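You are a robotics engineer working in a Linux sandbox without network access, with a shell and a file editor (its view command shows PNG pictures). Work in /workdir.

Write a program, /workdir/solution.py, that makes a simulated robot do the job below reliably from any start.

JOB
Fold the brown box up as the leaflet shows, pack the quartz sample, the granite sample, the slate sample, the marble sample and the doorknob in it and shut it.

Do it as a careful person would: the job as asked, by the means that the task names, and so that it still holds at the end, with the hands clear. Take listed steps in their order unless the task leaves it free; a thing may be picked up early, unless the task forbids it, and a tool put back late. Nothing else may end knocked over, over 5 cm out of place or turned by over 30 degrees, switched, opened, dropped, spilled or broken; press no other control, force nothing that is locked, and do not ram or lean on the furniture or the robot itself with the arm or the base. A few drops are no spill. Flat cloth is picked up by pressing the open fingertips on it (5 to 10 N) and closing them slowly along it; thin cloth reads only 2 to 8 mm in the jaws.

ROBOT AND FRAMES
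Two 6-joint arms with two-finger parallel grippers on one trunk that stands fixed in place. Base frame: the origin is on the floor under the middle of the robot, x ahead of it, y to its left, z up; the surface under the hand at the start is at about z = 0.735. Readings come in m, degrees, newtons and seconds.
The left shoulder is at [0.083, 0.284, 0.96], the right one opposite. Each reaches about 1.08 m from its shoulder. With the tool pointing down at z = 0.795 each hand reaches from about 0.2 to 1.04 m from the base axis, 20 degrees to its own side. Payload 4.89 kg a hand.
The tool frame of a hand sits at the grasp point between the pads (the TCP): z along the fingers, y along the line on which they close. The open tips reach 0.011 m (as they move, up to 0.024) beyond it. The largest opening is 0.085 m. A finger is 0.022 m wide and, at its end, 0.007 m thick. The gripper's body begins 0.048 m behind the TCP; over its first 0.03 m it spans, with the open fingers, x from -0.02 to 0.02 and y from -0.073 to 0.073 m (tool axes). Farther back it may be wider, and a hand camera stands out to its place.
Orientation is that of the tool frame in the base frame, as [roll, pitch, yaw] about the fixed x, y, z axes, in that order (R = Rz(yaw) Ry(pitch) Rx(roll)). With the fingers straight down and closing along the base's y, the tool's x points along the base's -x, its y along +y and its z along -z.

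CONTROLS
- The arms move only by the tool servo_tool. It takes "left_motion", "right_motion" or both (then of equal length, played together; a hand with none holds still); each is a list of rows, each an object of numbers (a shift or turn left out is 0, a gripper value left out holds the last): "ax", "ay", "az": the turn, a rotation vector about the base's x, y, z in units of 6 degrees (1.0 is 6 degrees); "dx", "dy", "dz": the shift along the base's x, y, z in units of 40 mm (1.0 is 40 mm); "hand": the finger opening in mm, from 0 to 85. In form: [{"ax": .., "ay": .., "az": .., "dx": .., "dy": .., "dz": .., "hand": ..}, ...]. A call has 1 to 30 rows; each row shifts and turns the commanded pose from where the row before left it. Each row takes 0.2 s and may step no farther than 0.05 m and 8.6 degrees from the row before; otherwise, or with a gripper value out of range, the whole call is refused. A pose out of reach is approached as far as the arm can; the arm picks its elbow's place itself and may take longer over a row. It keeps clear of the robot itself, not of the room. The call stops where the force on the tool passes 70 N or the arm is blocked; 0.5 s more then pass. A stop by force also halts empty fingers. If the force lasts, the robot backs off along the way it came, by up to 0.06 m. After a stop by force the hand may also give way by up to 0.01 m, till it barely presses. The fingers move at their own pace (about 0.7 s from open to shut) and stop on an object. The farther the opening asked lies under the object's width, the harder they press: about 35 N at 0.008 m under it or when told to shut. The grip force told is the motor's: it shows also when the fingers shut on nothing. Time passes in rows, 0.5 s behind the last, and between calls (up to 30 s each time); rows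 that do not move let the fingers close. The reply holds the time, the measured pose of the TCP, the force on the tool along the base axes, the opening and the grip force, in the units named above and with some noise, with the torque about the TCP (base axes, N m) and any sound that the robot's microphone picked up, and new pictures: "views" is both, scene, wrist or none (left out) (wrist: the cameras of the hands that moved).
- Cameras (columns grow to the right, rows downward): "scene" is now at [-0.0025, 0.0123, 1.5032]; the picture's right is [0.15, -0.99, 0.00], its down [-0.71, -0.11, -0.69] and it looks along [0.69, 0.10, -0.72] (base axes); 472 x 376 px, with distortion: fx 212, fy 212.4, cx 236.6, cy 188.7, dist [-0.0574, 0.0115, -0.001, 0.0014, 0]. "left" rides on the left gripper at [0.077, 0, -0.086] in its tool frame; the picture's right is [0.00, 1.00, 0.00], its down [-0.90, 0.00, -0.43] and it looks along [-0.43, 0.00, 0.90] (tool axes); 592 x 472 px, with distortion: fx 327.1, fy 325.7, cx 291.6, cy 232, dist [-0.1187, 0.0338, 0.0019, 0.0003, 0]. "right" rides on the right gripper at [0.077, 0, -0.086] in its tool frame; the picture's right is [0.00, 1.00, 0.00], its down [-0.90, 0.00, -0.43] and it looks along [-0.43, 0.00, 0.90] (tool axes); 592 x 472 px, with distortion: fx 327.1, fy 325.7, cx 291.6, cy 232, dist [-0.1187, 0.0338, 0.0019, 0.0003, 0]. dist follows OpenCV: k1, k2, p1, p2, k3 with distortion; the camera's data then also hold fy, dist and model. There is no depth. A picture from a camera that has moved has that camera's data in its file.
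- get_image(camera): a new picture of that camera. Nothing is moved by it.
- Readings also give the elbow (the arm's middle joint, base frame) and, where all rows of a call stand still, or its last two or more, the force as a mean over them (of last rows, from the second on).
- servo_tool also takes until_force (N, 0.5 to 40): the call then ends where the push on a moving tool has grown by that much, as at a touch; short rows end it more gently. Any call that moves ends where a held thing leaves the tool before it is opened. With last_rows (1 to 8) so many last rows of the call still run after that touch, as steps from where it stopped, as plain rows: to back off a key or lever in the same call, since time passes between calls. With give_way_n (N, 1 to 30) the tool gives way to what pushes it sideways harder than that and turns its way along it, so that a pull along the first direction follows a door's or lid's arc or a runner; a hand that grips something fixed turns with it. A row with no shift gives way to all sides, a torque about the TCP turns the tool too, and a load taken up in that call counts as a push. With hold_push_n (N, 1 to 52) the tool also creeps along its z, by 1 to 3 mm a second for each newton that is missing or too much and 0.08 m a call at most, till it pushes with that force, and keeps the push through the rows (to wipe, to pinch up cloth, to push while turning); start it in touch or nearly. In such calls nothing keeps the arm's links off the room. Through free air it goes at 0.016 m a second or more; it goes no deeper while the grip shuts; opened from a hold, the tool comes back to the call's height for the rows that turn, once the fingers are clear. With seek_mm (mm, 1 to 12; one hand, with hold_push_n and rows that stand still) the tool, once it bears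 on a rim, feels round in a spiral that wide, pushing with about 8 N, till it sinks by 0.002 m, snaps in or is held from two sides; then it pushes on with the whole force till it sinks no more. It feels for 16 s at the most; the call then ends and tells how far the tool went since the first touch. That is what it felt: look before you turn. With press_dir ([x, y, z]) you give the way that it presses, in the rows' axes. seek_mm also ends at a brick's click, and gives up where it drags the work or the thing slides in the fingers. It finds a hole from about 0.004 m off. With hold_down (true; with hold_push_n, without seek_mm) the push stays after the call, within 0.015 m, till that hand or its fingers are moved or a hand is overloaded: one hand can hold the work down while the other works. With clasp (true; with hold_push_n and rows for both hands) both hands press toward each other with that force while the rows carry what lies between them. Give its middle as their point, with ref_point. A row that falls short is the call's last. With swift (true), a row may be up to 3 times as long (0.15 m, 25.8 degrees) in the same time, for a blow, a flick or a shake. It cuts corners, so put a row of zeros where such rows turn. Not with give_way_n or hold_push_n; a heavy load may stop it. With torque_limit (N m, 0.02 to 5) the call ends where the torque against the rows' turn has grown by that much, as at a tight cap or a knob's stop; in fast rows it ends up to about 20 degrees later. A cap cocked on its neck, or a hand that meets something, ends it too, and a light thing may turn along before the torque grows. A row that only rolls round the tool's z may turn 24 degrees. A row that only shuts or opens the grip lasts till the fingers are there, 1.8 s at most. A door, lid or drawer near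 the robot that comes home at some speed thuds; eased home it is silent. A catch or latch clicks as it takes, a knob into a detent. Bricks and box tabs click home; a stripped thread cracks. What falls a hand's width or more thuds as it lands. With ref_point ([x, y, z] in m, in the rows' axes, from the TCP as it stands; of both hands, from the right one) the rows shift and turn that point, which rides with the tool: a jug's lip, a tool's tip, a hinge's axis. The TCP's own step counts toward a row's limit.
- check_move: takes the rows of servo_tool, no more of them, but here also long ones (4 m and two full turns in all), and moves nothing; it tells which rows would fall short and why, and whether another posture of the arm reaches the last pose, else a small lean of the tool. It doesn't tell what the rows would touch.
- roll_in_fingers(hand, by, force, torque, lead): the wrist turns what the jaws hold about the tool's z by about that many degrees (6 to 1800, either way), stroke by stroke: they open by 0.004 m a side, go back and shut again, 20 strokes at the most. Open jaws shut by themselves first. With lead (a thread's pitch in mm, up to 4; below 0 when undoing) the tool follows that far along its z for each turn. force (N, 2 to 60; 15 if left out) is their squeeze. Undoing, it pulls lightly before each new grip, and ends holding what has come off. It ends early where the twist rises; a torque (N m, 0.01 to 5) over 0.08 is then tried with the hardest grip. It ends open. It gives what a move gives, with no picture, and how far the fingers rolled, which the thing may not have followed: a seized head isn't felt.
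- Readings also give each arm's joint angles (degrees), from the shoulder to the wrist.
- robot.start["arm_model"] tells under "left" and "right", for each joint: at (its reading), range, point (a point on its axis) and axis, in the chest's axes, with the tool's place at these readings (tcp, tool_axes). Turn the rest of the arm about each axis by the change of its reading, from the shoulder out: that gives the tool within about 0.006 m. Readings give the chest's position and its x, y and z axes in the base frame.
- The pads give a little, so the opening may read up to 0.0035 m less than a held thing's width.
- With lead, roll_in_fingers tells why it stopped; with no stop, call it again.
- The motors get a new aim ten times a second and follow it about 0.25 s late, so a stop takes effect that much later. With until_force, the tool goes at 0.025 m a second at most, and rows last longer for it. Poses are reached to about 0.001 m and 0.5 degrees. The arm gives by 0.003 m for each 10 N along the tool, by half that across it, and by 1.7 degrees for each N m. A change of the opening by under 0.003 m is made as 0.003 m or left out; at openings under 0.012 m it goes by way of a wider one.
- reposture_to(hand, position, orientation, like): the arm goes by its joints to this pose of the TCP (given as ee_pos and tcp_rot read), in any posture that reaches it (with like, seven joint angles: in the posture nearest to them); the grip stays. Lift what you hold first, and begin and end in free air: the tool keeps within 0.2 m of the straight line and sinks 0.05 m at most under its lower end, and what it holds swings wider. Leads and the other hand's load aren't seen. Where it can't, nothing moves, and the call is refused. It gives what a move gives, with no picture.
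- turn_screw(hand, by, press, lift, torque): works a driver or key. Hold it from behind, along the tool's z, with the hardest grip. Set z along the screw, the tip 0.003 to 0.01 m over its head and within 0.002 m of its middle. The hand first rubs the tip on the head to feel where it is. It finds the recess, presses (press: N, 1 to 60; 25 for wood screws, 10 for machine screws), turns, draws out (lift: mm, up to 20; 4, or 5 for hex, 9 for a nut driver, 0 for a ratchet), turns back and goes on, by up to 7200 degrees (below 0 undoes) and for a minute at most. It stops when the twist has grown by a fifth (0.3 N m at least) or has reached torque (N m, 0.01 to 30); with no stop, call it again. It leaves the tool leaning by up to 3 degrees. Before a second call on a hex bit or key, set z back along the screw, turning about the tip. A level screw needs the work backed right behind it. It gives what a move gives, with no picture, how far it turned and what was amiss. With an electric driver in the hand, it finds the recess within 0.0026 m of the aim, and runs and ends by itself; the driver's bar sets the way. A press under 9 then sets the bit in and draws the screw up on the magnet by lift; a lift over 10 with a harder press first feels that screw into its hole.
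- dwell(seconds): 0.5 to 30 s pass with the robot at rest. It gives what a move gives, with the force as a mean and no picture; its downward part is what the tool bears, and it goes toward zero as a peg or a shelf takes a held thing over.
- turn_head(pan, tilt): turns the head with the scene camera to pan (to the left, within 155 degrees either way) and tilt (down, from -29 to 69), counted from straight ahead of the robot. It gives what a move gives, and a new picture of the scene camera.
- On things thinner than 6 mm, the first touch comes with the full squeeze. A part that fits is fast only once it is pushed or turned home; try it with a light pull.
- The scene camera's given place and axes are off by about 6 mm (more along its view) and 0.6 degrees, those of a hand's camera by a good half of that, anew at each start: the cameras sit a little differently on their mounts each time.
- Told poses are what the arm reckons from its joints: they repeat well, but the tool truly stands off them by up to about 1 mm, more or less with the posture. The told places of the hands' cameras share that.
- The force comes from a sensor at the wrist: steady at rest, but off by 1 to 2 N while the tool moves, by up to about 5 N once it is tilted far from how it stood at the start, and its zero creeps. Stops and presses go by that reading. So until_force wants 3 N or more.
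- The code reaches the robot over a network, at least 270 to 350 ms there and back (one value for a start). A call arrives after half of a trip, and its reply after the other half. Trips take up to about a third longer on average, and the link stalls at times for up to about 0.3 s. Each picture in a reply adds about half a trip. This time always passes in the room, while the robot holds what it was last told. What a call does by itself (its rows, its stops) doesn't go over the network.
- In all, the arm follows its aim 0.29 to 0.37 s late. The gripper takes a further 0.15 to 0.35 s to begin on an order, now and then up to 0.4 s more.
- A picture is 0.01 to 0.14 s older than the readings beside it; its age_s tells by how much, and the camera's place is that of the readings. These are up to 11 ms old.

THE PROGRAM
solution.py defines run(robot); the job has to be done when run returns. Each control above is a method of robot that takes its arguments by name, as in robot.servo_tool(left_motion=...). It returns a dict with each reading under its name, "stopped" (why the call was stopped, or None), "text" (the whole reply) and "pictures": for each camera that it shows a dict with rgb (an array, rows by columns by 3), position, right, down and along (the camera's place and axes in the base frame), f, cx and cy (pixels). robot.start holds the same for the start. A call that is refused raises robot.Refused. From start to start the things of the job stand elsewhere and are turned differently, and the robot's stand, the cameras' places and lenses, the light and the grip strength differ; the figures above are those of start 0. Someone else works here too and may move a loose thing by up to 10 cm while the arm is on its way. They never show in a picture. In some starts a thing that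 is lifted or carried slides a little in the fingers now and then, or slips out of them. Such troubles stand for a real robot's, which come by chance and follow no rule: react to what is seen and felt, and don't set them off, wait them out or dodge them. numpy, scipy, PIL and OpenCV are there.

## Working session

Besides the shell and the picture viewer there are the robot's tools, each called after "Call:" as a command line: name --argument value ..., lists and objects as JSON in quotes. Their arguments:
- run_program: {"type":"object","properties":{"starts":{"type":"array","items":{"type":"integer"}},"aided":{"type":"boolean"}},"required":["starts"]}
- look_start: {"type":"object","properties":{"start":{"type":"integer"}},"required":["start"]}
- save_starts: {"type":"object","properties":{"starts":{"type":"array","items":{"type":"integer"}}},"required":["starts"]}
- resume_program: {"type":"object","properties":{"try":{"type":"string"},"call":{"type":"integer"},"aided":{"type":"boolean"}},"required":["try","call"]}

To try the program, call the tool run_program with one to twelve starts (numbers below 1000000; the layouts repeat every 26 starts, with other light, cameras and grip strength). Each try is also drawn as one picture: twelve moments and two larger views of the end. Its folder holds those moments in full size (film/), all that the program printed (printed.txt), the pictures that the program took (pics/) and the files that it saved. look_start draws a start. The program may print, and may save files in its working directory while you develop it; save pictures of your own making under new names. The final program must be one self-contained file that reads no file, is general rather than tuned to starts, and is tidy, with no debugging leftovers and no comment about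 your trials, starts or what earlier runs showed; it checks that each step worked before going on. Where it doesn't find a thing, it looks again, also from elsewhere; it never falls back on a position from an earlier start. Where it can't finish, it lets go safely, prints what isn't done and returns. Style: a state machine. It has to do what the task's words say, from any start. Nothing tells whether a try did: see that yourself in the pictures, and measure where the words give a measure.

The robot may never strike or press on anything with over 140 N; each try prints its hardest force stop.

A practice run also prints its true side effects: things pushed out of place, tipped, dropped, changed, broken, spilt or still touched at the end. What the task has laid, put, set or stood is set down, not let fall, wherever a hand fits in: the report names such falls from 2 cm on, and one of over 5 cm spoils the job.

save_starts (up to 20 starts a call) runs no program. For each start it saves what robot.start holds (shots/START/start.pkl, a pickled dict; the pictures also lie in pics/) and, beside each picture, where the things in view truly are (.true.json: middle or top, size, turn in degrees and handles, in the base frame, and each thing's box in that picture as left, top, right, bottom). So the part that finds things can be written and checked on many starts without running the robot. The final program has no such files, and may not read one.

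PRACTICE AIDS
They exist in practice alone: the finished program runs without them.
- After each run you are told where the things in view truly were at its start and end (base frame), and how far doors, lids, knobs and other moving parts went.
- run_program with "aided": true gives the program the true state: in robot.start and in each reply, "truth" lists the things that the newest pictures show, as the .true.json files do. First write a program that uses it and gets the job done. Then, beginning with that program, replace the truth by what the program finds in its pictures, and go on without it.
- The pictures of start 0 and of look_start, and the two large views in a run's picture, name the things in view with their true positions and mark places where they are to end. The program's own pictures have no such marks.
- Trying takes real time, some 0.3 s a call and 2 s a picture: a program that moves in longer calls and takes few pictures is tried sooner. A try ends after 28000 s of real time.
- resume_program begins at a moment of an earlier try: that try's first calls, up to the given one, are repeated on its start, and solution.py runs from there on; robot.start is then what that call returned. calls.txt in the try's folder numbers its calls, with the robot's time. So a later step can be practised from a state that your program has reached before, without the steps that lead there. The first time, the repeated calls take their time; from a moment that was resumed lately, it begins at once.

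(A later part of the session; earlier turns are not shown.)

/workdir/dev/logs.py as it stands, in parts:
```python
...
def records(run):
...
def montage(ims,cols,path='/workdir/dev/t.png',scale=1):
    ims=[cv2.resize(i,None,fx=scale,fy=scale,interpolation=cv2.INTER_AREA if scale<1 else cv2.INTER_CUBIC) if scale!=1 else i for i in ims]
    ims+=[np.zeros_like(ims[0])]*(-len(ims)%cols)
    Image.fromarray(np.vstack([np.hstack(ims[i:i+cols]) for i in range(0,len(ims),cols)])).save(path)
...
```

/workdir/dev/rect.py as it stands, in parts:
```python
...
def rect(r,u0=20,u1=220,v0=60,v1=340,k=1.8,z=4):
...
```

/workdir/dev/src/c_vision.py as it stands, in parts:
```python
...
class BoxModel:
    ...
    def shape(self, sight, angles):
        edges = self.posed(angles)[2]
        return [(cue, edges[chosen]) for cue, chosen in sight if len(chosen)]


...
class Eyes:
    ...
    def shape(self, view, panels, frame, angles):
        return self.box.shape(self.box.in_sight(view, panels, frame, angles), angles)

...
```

View /workdir/dev/t.png

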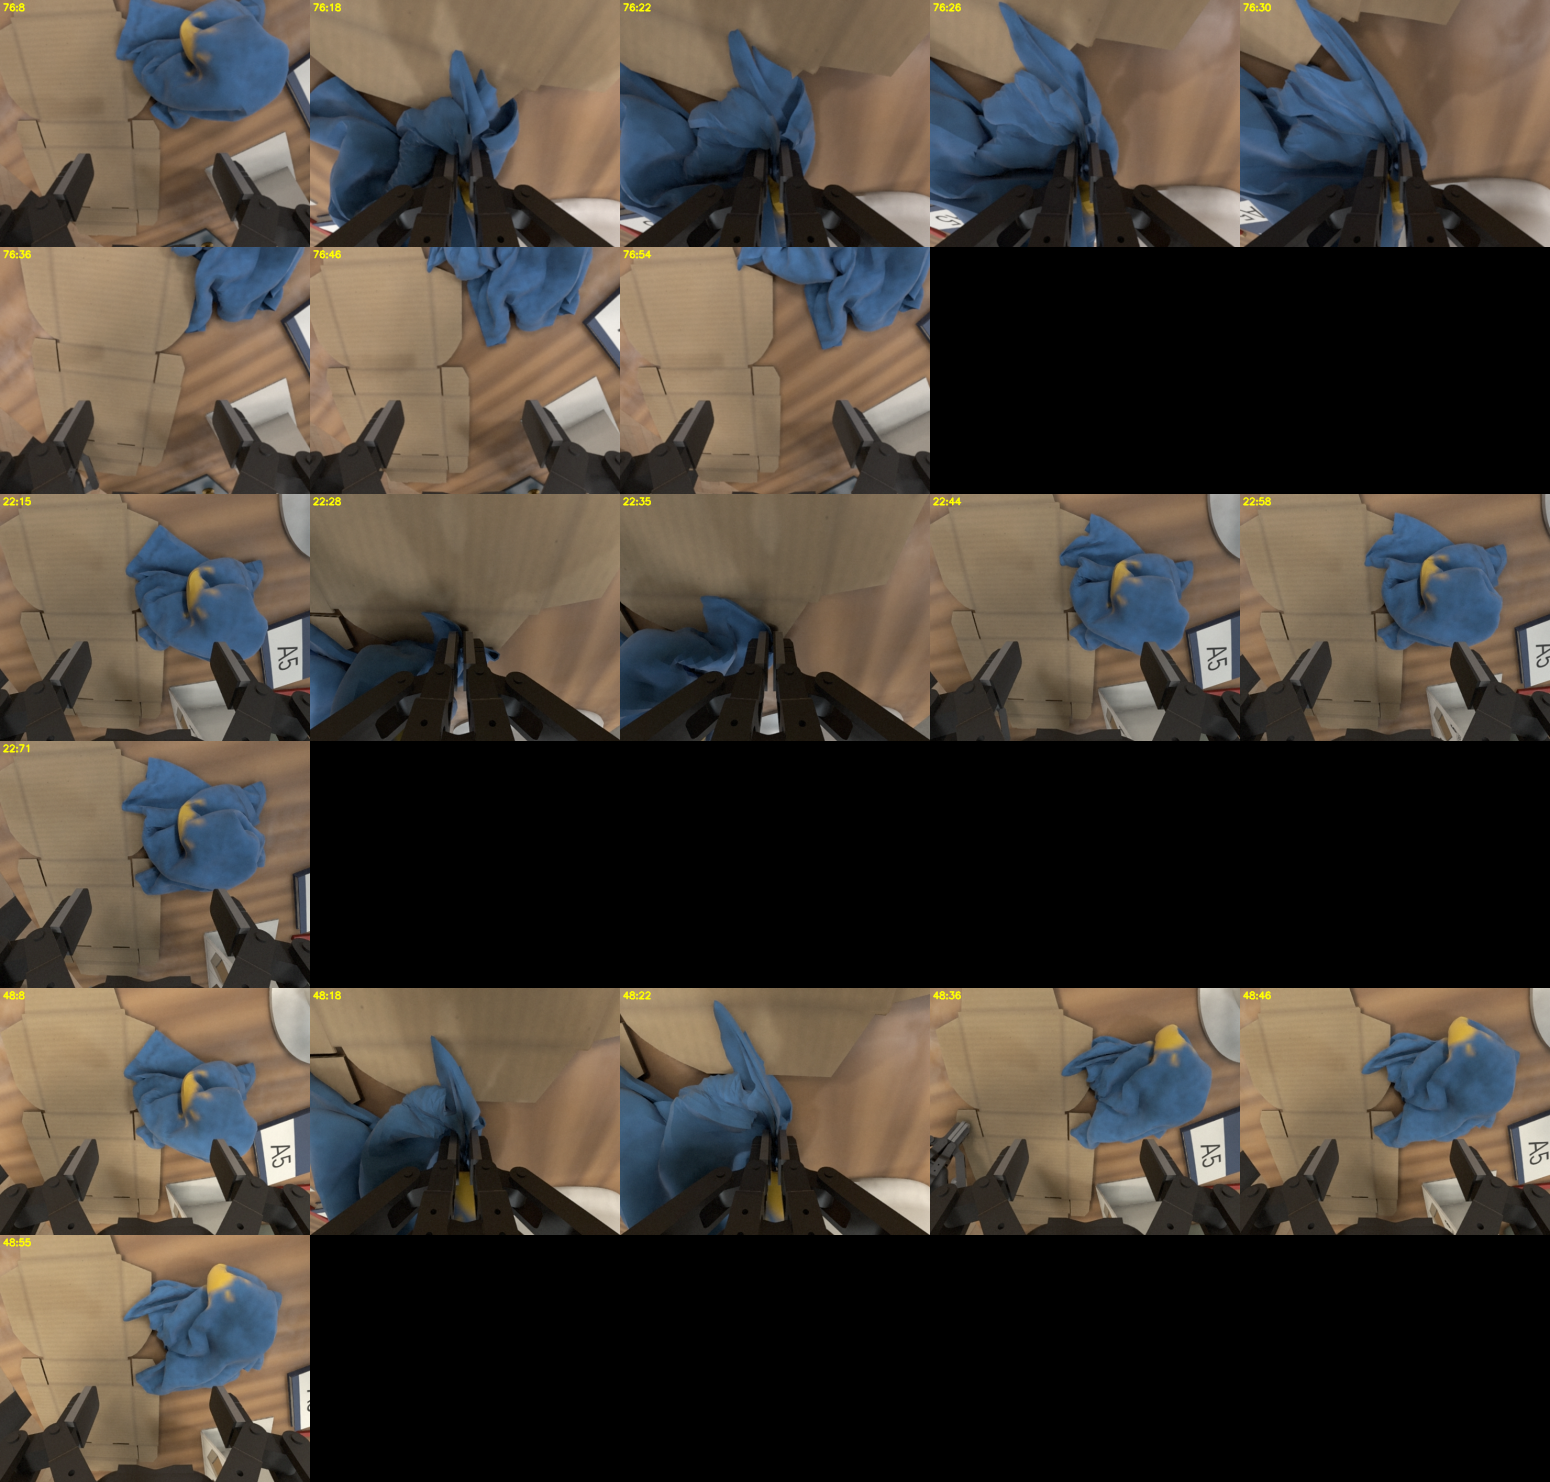

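```bash
cd /workdir
ls -l --time-style=full-iso runs/045_start*/trace.txt runs/045_start*/solution.py | cut -c30-; ls runs | tail -12; sed -n 1,140p dev/src/c_vision.py
```

```text
0 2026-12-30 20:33:27.532892718 +0000 runs/045_start17/solution.py
3 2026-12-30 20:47:48.970943815 +0000 runs/045_start17/trace.txt
0 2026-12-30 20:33:02.682934759 +0000 runs/045_start22/solution.py
7 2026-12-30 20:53:20.138959646 +0000 runs/045_start22/trace.txt
0 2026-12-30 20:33:01.602602139 +0000 runs/045_start24/solution.py
0 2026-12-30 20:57:36.470971901 +0000 runs/045_start24/trace.txt
0 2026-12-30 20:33:02.609331469 +0000 runs/045_start48/solution.py
5 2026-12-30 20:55:03.006964564 +0000 runs/045_start48/trace.txt
0 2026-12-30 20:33:27.440312190 +0000 runs/045_start50/solution.py
0 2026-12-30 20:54:03.462961718 +0000 runs/045_start50/trace.txt
0 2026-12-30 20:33:02.513210326 +0000 runs/045_start76/solution.py
8 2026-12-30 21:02:04.050984693 +0000 runs/045_start76/trace.txt
042_start15
042_start16
042_start18
042_start3
043_start22
043_start24
045_start17
045_start22
045_start24
045_start48
045_start50
045_start76

# ------------------------------------------------------------------ seeing lines

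SLANTS = np.arange(0, 180, 15)
BROWN, BLUE = -0.22, -0.73      # limits of a colour's warmth, counted from that of card and wood


def tints(rgb, floor):
    """Log brightness, redness and yellowness."""
    red, green, blue = np.moveaxis(np.log(rgb + floor), -1, 0)
    return np.dstack([green, red - green, green - blue])


def bell(slant, length, width):
    """A filter that smooths along a line of this slant, and each tap's distance from that line."""
    row, column = np.mgrid[-10:11, -10:11]
    along, across = column * cos(slant) + row * sin(slant), row * cos(slant) - column * sin(slant)
    weights = np.exp(-((along / length) ** 2 + (across / width) ** 2) / 2)
    return weights / weights.sum(), across


def beside(image, slant, distance):
    return [np.roll(image, (round(way * cos(slant)), round(-way * sin(slant))), (0, 1)) for way in (-distance, distance)]


def sharp_steps(image, slant):
    """The height of the colour step across a line of this slant; soft slopes, such as shadows, count little."""
    weights = np.multiply(*bell(slant, 3.5, 1))
    steps = np.linalg.norm(cv2.filter2D(image, -1, weights / weights[weights > 0].sum()), axis=-1)
    return np.maximum(steps - np.minimum(*beside(steps, slant, 3.4)), 0)


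def dashed_lines(image, slant):
    """How strongly a narrow line of this slant is dashed, as the cut edge of corrugated card is."""
    ripple = np.abs(cv2.filter2D(image, -1, bell(slant, 0.8, 0.8)[0] - bell(slant, 3, 0.8)[0]))
    ripple = cv2.filter2D(ripple, -1, bell(slant, 5, 0.9)[0])
    return np.maximum(ripple - np.maximum(*beside(ripple, slant, 4.5)), 0)


def clear_of_gripper(shape, opening):
    """The part of a hand camera's picture that its own fingers do not hide."""
    mask, inner = np.pad(np.ones(np.subtract(shape, 2), np.uint8), 1), 1.3 * opening
    top = 264 + inner / 7
    finger = np.array([(inner - 9, top), (inner + 42, top), (inner + 70, 330), (305, 430 - 0.7 * inner), (305, 480),
                       (-5, 480), (-5, 415), (inner - 32, 415), (inner - 20, 300)])
    for side in (-1, 1):
        cv2.fillPoly(mask, [(finger * (side, 1) + (shape[1] / 2 - 2, 0)).astype(np.int32)], 0)
    return mask > 0


class View:
    """A hand camera's picture. Its mount is the camera's error: a shift and a turn in its own axes."""

    def __init__(self, hand, picture, opening, mount):
        self.hand = hand
        self.told = 1000 * np.array(picture['position']), np.transpose([picture[k] for k in ('right', 'down', 'along')])
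        self.focus, self.centre = vec(picture['f'], picture['fy']), vec(picture['cx'], picture['cy'])
        self.distortion = picture['dist']
        self.remount(mount)
        rgb = picture['rgb']
        self.clear = clear_of_gripper(rgb.shape[:2], opening)
        self.colour = tints(cv2.GaussianBlur(rgb, (0, 0), 2), 4)
        self.colour -= np.median(self.colour[self.clear & (self.colour[..., 1:].sum(-1) > 0.3)], axis=0)
        self.warmth, self.greenness = self.colour[..., 2] + self.colour[..., 1], self.colour[..., 2] - self.colour[..., 1]
        brown = self.clear & ndimage.binary_erosion(self.warmth > BROWN, iterations=3)
        weighted = tints(rgb, 15) * np.float32([1, 3, 2])
        steps = np.array([sharp_steps(weighted, slant) for slant in SLANTS])
        faint = 0.025 + 1.5 * np.percentile(steps[:, brown], 80)
        self.outlines = Cue(self, steps, 2 * faint, self.clear)
        self.card_outlines = Cue(self, steps, faint, brown)
        self.dashes = Cue(self, np.array([dashed_lines(weighted[..., 0], slant) for slant in SLANTS]), 0.015, brown)

    def remount(self, mount):
        position, axes = self.told
        self.position = position + axes @ mount[:3]
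        self.axes = axes @ Rotation.from_rotvec(mount[3:], degrees=True).as_matrix()

    def project(self, points):
        local = (points - self.position) @ self.axes
        depth = np.maximum(local[..., 2], 20)
        x, y = local[..., 0] / depth, local[..., 1] / depth
        k1, k2, p1, p2, k3 = self.distortion
        square = x * x + y * y
        gain = 1 + square * (k1 + square * (k2 + square * k3)) + 2 * (p1 * y + p2 * x)
        return np.stack([x * gain + p2 * square, y * gain + p1 * square], axis=-1) * self.focus + self.centre

    def cells(self, pixels):
        rows, columns = self.clear.shape
        return (np.clip(pixels[..., 1] + 0.5, 0, rows - 1).astype(int),
                np.clip(pixels[..., 0] + 0.5, 0, columns - 1).astype(int))

    def at(self, image, points):
        """What a map of the picture holds at these points."""
        return image[self.cells(self.project(points))]


class Cue:
    """How strongly a view shows one kind of line at each slant and pixel. A model's edge is a pair of near points."""

    def __init__(self, view, strength, faint, mask):
        self.view, self.strength, self.faint = weakref.proxy(view), strength, faint
        self.mask = ndimage.binary_erosion(mask, iterations=2)
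        self.spread = {0: np.rint(255 * self.clarity(strength)).astype(np.uint8)}

    def lines(self, edges):
        """The pixel, direction and slant number of each edge."""
        ends = self.view.project(edges)
        direction = ends[..., 1, :] - ends[..., 0, :]
        slant = np.rint(np.arctan2(direction[..., 1], direction[..., 0]) / np.pi * len(SLANTS)).astype(int)
        return ends[..., 0, :] + direction / 2, direction, slant % len(SLANTS)

    def shares(self, edges):
        """Edges that fall on one another in the picture share one vote."""
        pixels = self.lines(edges)[0]
        return 1 / np.maximum(KDTree(pixels).query_ball_point(pixels, 5, return_length=True), 1)

    def clarity(self, strength):
        return strength / (strength + self.faint)

    def support(self, edges, slack=1):
        """From -0.5 to 0.5: whether the picture shows each edge within slack pixels; 0 where it cannot tell."""
        if slack not in self.spread:
            kernel = np.ones((2 * slack + 1,) * 2, np.uint8)
            self.spread[slack] = np.array([cv2.dilate(layer, kernel) for layer in self.spread[0]])
        pixels, _, slant = self.lines(edges)
        rows, columns = self.view.cells(pixels)
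        return (self.spread[slack][slant, rows, columns] / 255 - 0.5) * self.mask[rows, columns]

    def nearest(self, edges, reach):
        """For each edge: the pixel of the line that the picture shows nearby, its normal and its weight."""
        pixels, direction, slant = self.lines(edges)
        normal = direction[:, ::-1] * (-1, 1) / (np.linalg.norm(direction, axis=1, keepdims=True) + 1e-6)
        offsets = np.arange(-reach - 1, reach + 1.1, 0.5)
        probes = pixels[:, None] + offsets[:, None] * normal[:, None]
        profile = ndimage.map_coordinates(
            self.strength, [slant[:, None] + 0 * offsets, probes[..., 1], probes[..., 0]], order=1)
        before, here, after = profile[:, :-4], profile[:, 2:-2], profile[:, 4:]
        merit = self.clarity(here) * (here > before) * (here >= after) * np.exp(-(offsets[2:-2] / reach) ** 2)
        best = np.arange(len(edges)), merit.argmax(axis=1)
        bend = np.minimum(before[best] - 2 * here[best] + after[best], -1e-6)
```

```bash
cd /workdir && cat > dev/t5.py <<'E'
import sys; sys.path.insert(0,'/workdir/dev')
from rect import *
ims=[]
for run,ns in (('045_start24',(8,)),('045_start50',(53,)),('045_start22',(15,44,58,71)),('045_start48',(36,55)),('045_start17',(8,28))):
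    for r in records(run):
        if r['kind']=='pic' and r['n'] in ns: ims.append(rect(r,u0=40,u1=190,v0=50,v1=320,k=2))
for run in ('033_start10','033_start5'):
    ims+=[rect(r,u0=40,u1=190,v0=50,v1=320,k=2) for r in records(run) if r['kind']=='cloth_on_blank'][:3]
montage(ims,6,scale=.85)
E
python3 dev/t5.py
```

```text
(no output)
```

View /workdir/dev/t.png

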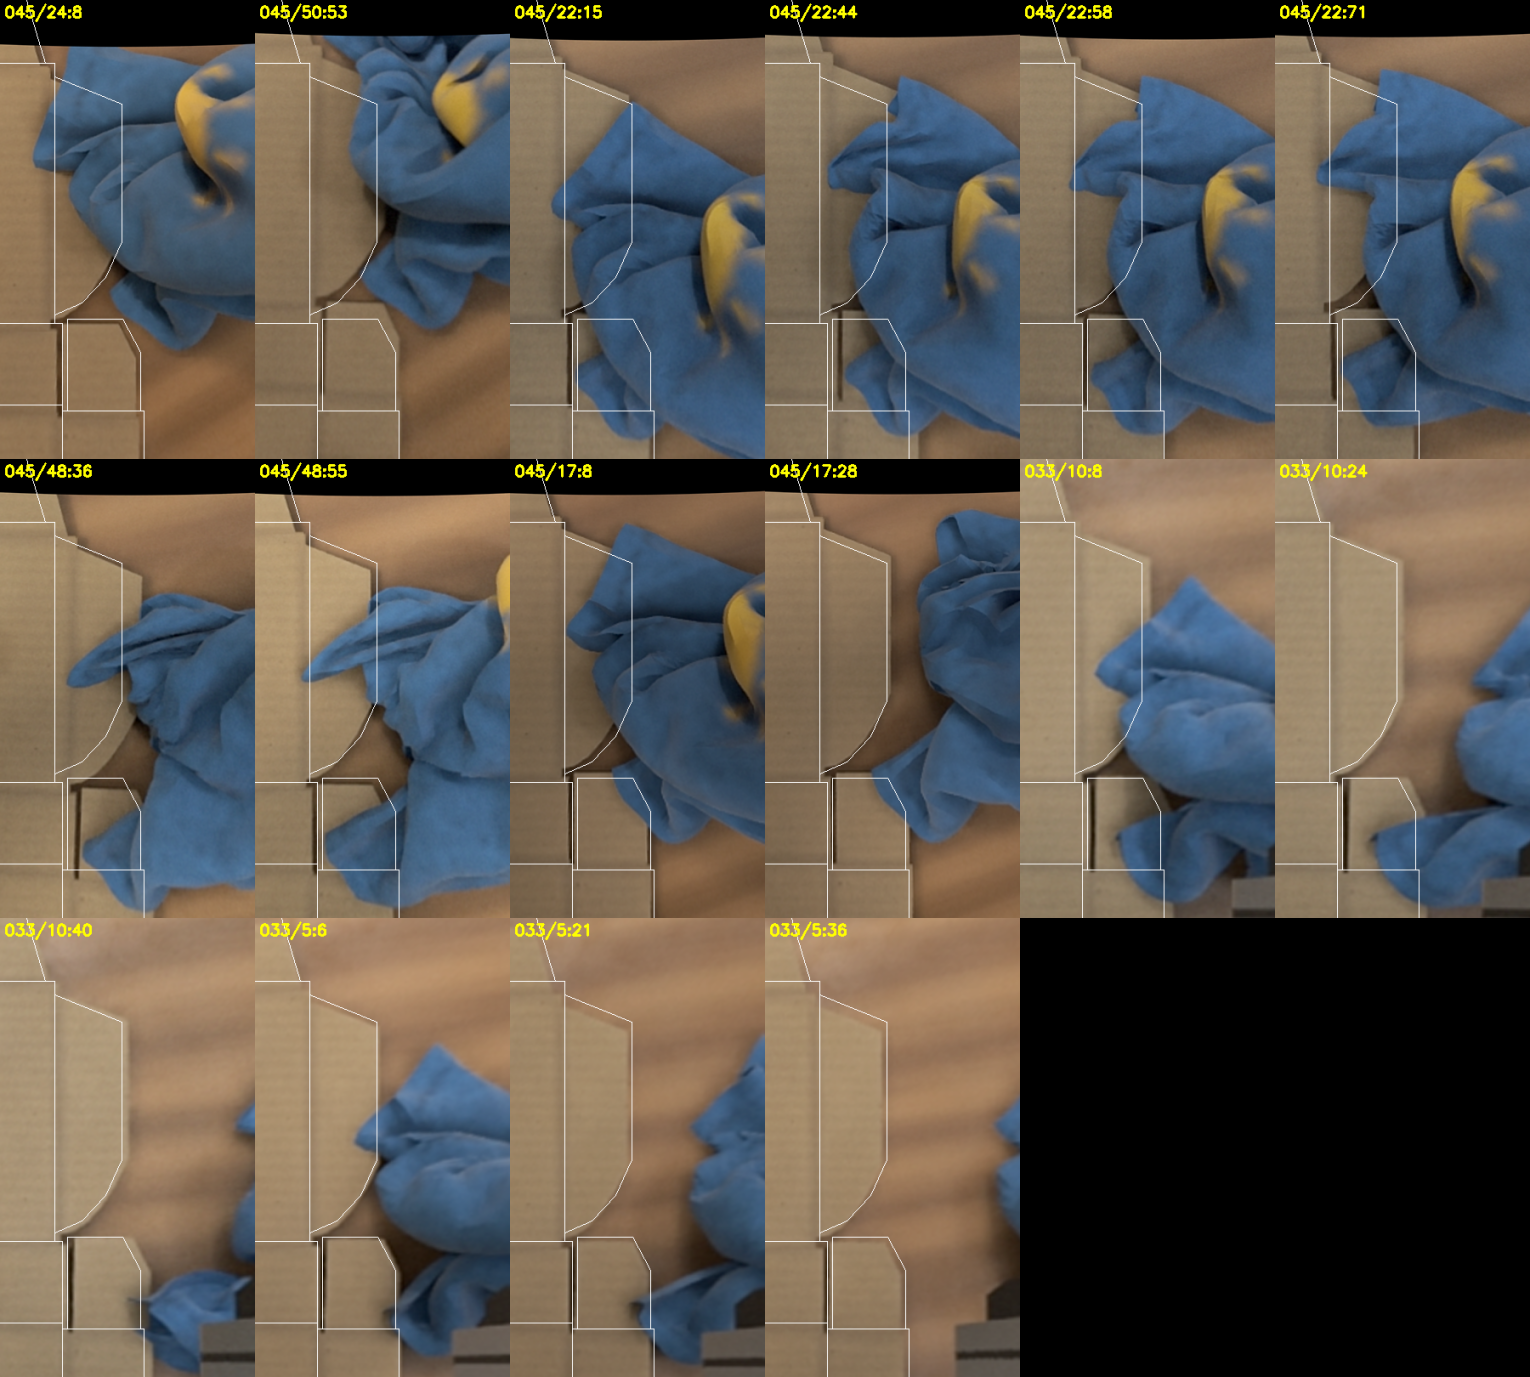

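```bash
cd /workdir && cat > dev/t5.py <<'E'
import sys; sys.path.insert(0,'/workdir/dev')
from rect import *
ims=[]
for run,ns in (('045_start22',(15,)),('045_start17',(8,)),('045_start24',(8,))):
    for r in records(run):
        if r['kind']=='pic' and r['n'] in ns: ims.append(rect(r,u0=40,u1=340,v0=-100,v1=320,k=1.2,z=0))
im=np.array(Image.open('shots/22/pics/000_scene.png'))[60:240,150:305,:3]
ims.append(cv2.resize(im,ims[0].shape[1::-1],interpolation=cv2.INTER_CUBIC))
montage(ims,4)
E
python3 dev/t5.py; grep -n "def grid" -A8 dev/src/c_vision.py; grep -n "def panel_at" -A10 dev/src/c_vision.py;  grep -n "def find_blank" -A24 dev/src/c_vision.py; grep -n "def track" -A30 dev/src/c_vision.py; cat dev/ed.py
```

```text
146:def grid(*ranges):
147-    return np.stack(np.meshgrid(*ranges, indexing='ij'), axis=-1).reshape(-1, len(ranges))
148-
149-
150-def around(reach, step):
151-    return np.arange(-np.ceil(reach / step), np.ceil(reach / step) + 1) * step
152-
153-
154-def edges_along(corners, spacing):
257:    def panel_at(self, points):
258-        cells = np.clip(np.rint((points[..., :2] - self.CORNER) * self.FINENESS), 0,
259-                        np.subtract(self.pattern.shape[::-1], 1)).astype(int)
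260-        return self.pattern[cells[..., 1], cells[..., 0]]
261-
262-    def posed(self, angles):
263-        """Each panel's turn and shift, and all edges in the box frame."""
264-        turns, shifts = map(np.array, zip(*[placing(name, angles) for name in PANELS]))
265-        return turns, shifts, self.flat @ turns[self.owner].transpose(0, 2, 1) + shifts[self.owner, None]
266-
267-    def in_sight(self, view, panels, frame, angles):
444:    def find_blank(self, view):
445-        """Finds the flat box anywhere on the robot's left."""
446-        guess = self.frame or Frame(760, 190, 0)
447-        return self.calibrate([view], search(self.shape(view, PANELS, guess, self.angles), guess, 220, 50, 10))
448-
449-    def calibrate(self, views, frame):
450-        """Fits the box's place and the cameras' mounts to views of the box, which lies about at frame."""
451-        def shape_for(numbers):
452-            for view in views:
453-                view.remount(numbers[3:].reshape(2, 6)[HANDS.index(view.hand)])
454-            return laid(sum(shapes, []), Frame(*numbers[:3]))
455-
456-        def pixels(shape):
457-            return np.concatenate([cue.lines(edges)[0] for cue, edges in shape]).ravel()
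458-
459-        def misses(numbers):
460-            return np.r_[(pixels(shape_for(numbers)) - seen) / 10, (numbers - expected) / leeway]
461-
462-        def best_match(view, shape):
463-            """The shape's pixels where it matches best, with the camera a little nearer or farther."""
464-            matches = []
465-            for depth in around(10, 5):
466-                view.remount(vec(0, 0, depth, 0, 0, 0))
467-                placed = laid(shape, search(shape, frame, 16, 3, 4))
468-                matches.append((votes(placed).sum(), pixels(placed)))
435:    def track(self, view, names, panels, cases, least_fit):
436-        """Measures the box's place and the named panels' angles. Each case is a guess at how other panels stand."""
437-        self.fit, frame, angles = max((self.measure(view, names, panels, case) for case in cases),
438-                                      key=lambda result: result[0])
439-        if self.fit > least_fit:
440-            self.frame = frame
441-            self.angles.update(angles)
442-        return self.fit > least_fit
443-
444-    def find_blank(self, view):
445-        """Finds the flat box anywhere on the robot's left."""
446-        guess = self.frame or Frame(760, 190, 0)
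447-        return self.calibrate([view], search(self.shape(view, PANELS, guess, self.angles), guess, 220, 50, 10))
448-
449-    def calibrate(self, views, frame):
450-        """Fits the box's place and the cameras' mounts to views of the box, which lies about at frame."""
451-        def shape_for(numbers):
452-            for view in views:
453-                view.remount(numbers[3:].reshape(2, 6)[HANDS.index(view.hand)])
454-            return laid(sum(shapes, []), Frame(*numbers[:3]))
455-
456-        def pixels(shape):
457-            return np.concatenate([cue.lines(edges)[0] for cue, edges in shape]).ravel()
458-
459-        def misses(numbers):
460-            return np.r_[(pixels(shape_for(numbers)) - seen) / 10, (numbers - expected) / leeway]
461-
462-        def best_match(view, shape):
463-            """The shape's pixels where it matches best, with the camera a little nearer or farther."""
464-            matches = []
465-            for depth in around(10, 5):
A,B,C,D,E=[f'/workdir/dev/src/{n}.py' for n in ('a_base','b_hands','c_vision','d_moves','e_job')]
def sub(path, old, new, count=1):
    s=open(path).read(); assert s.count(old)>=1, (path, old[:60]); open(path,'w').write(s.replace(old,new,count))
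def between(path, a, b, new):
    s=open(path).read(); i=s.index(a); j=s.index(b,i) if b else len(s); open(path,'w').write(s[:i]+new+s[j:])
```

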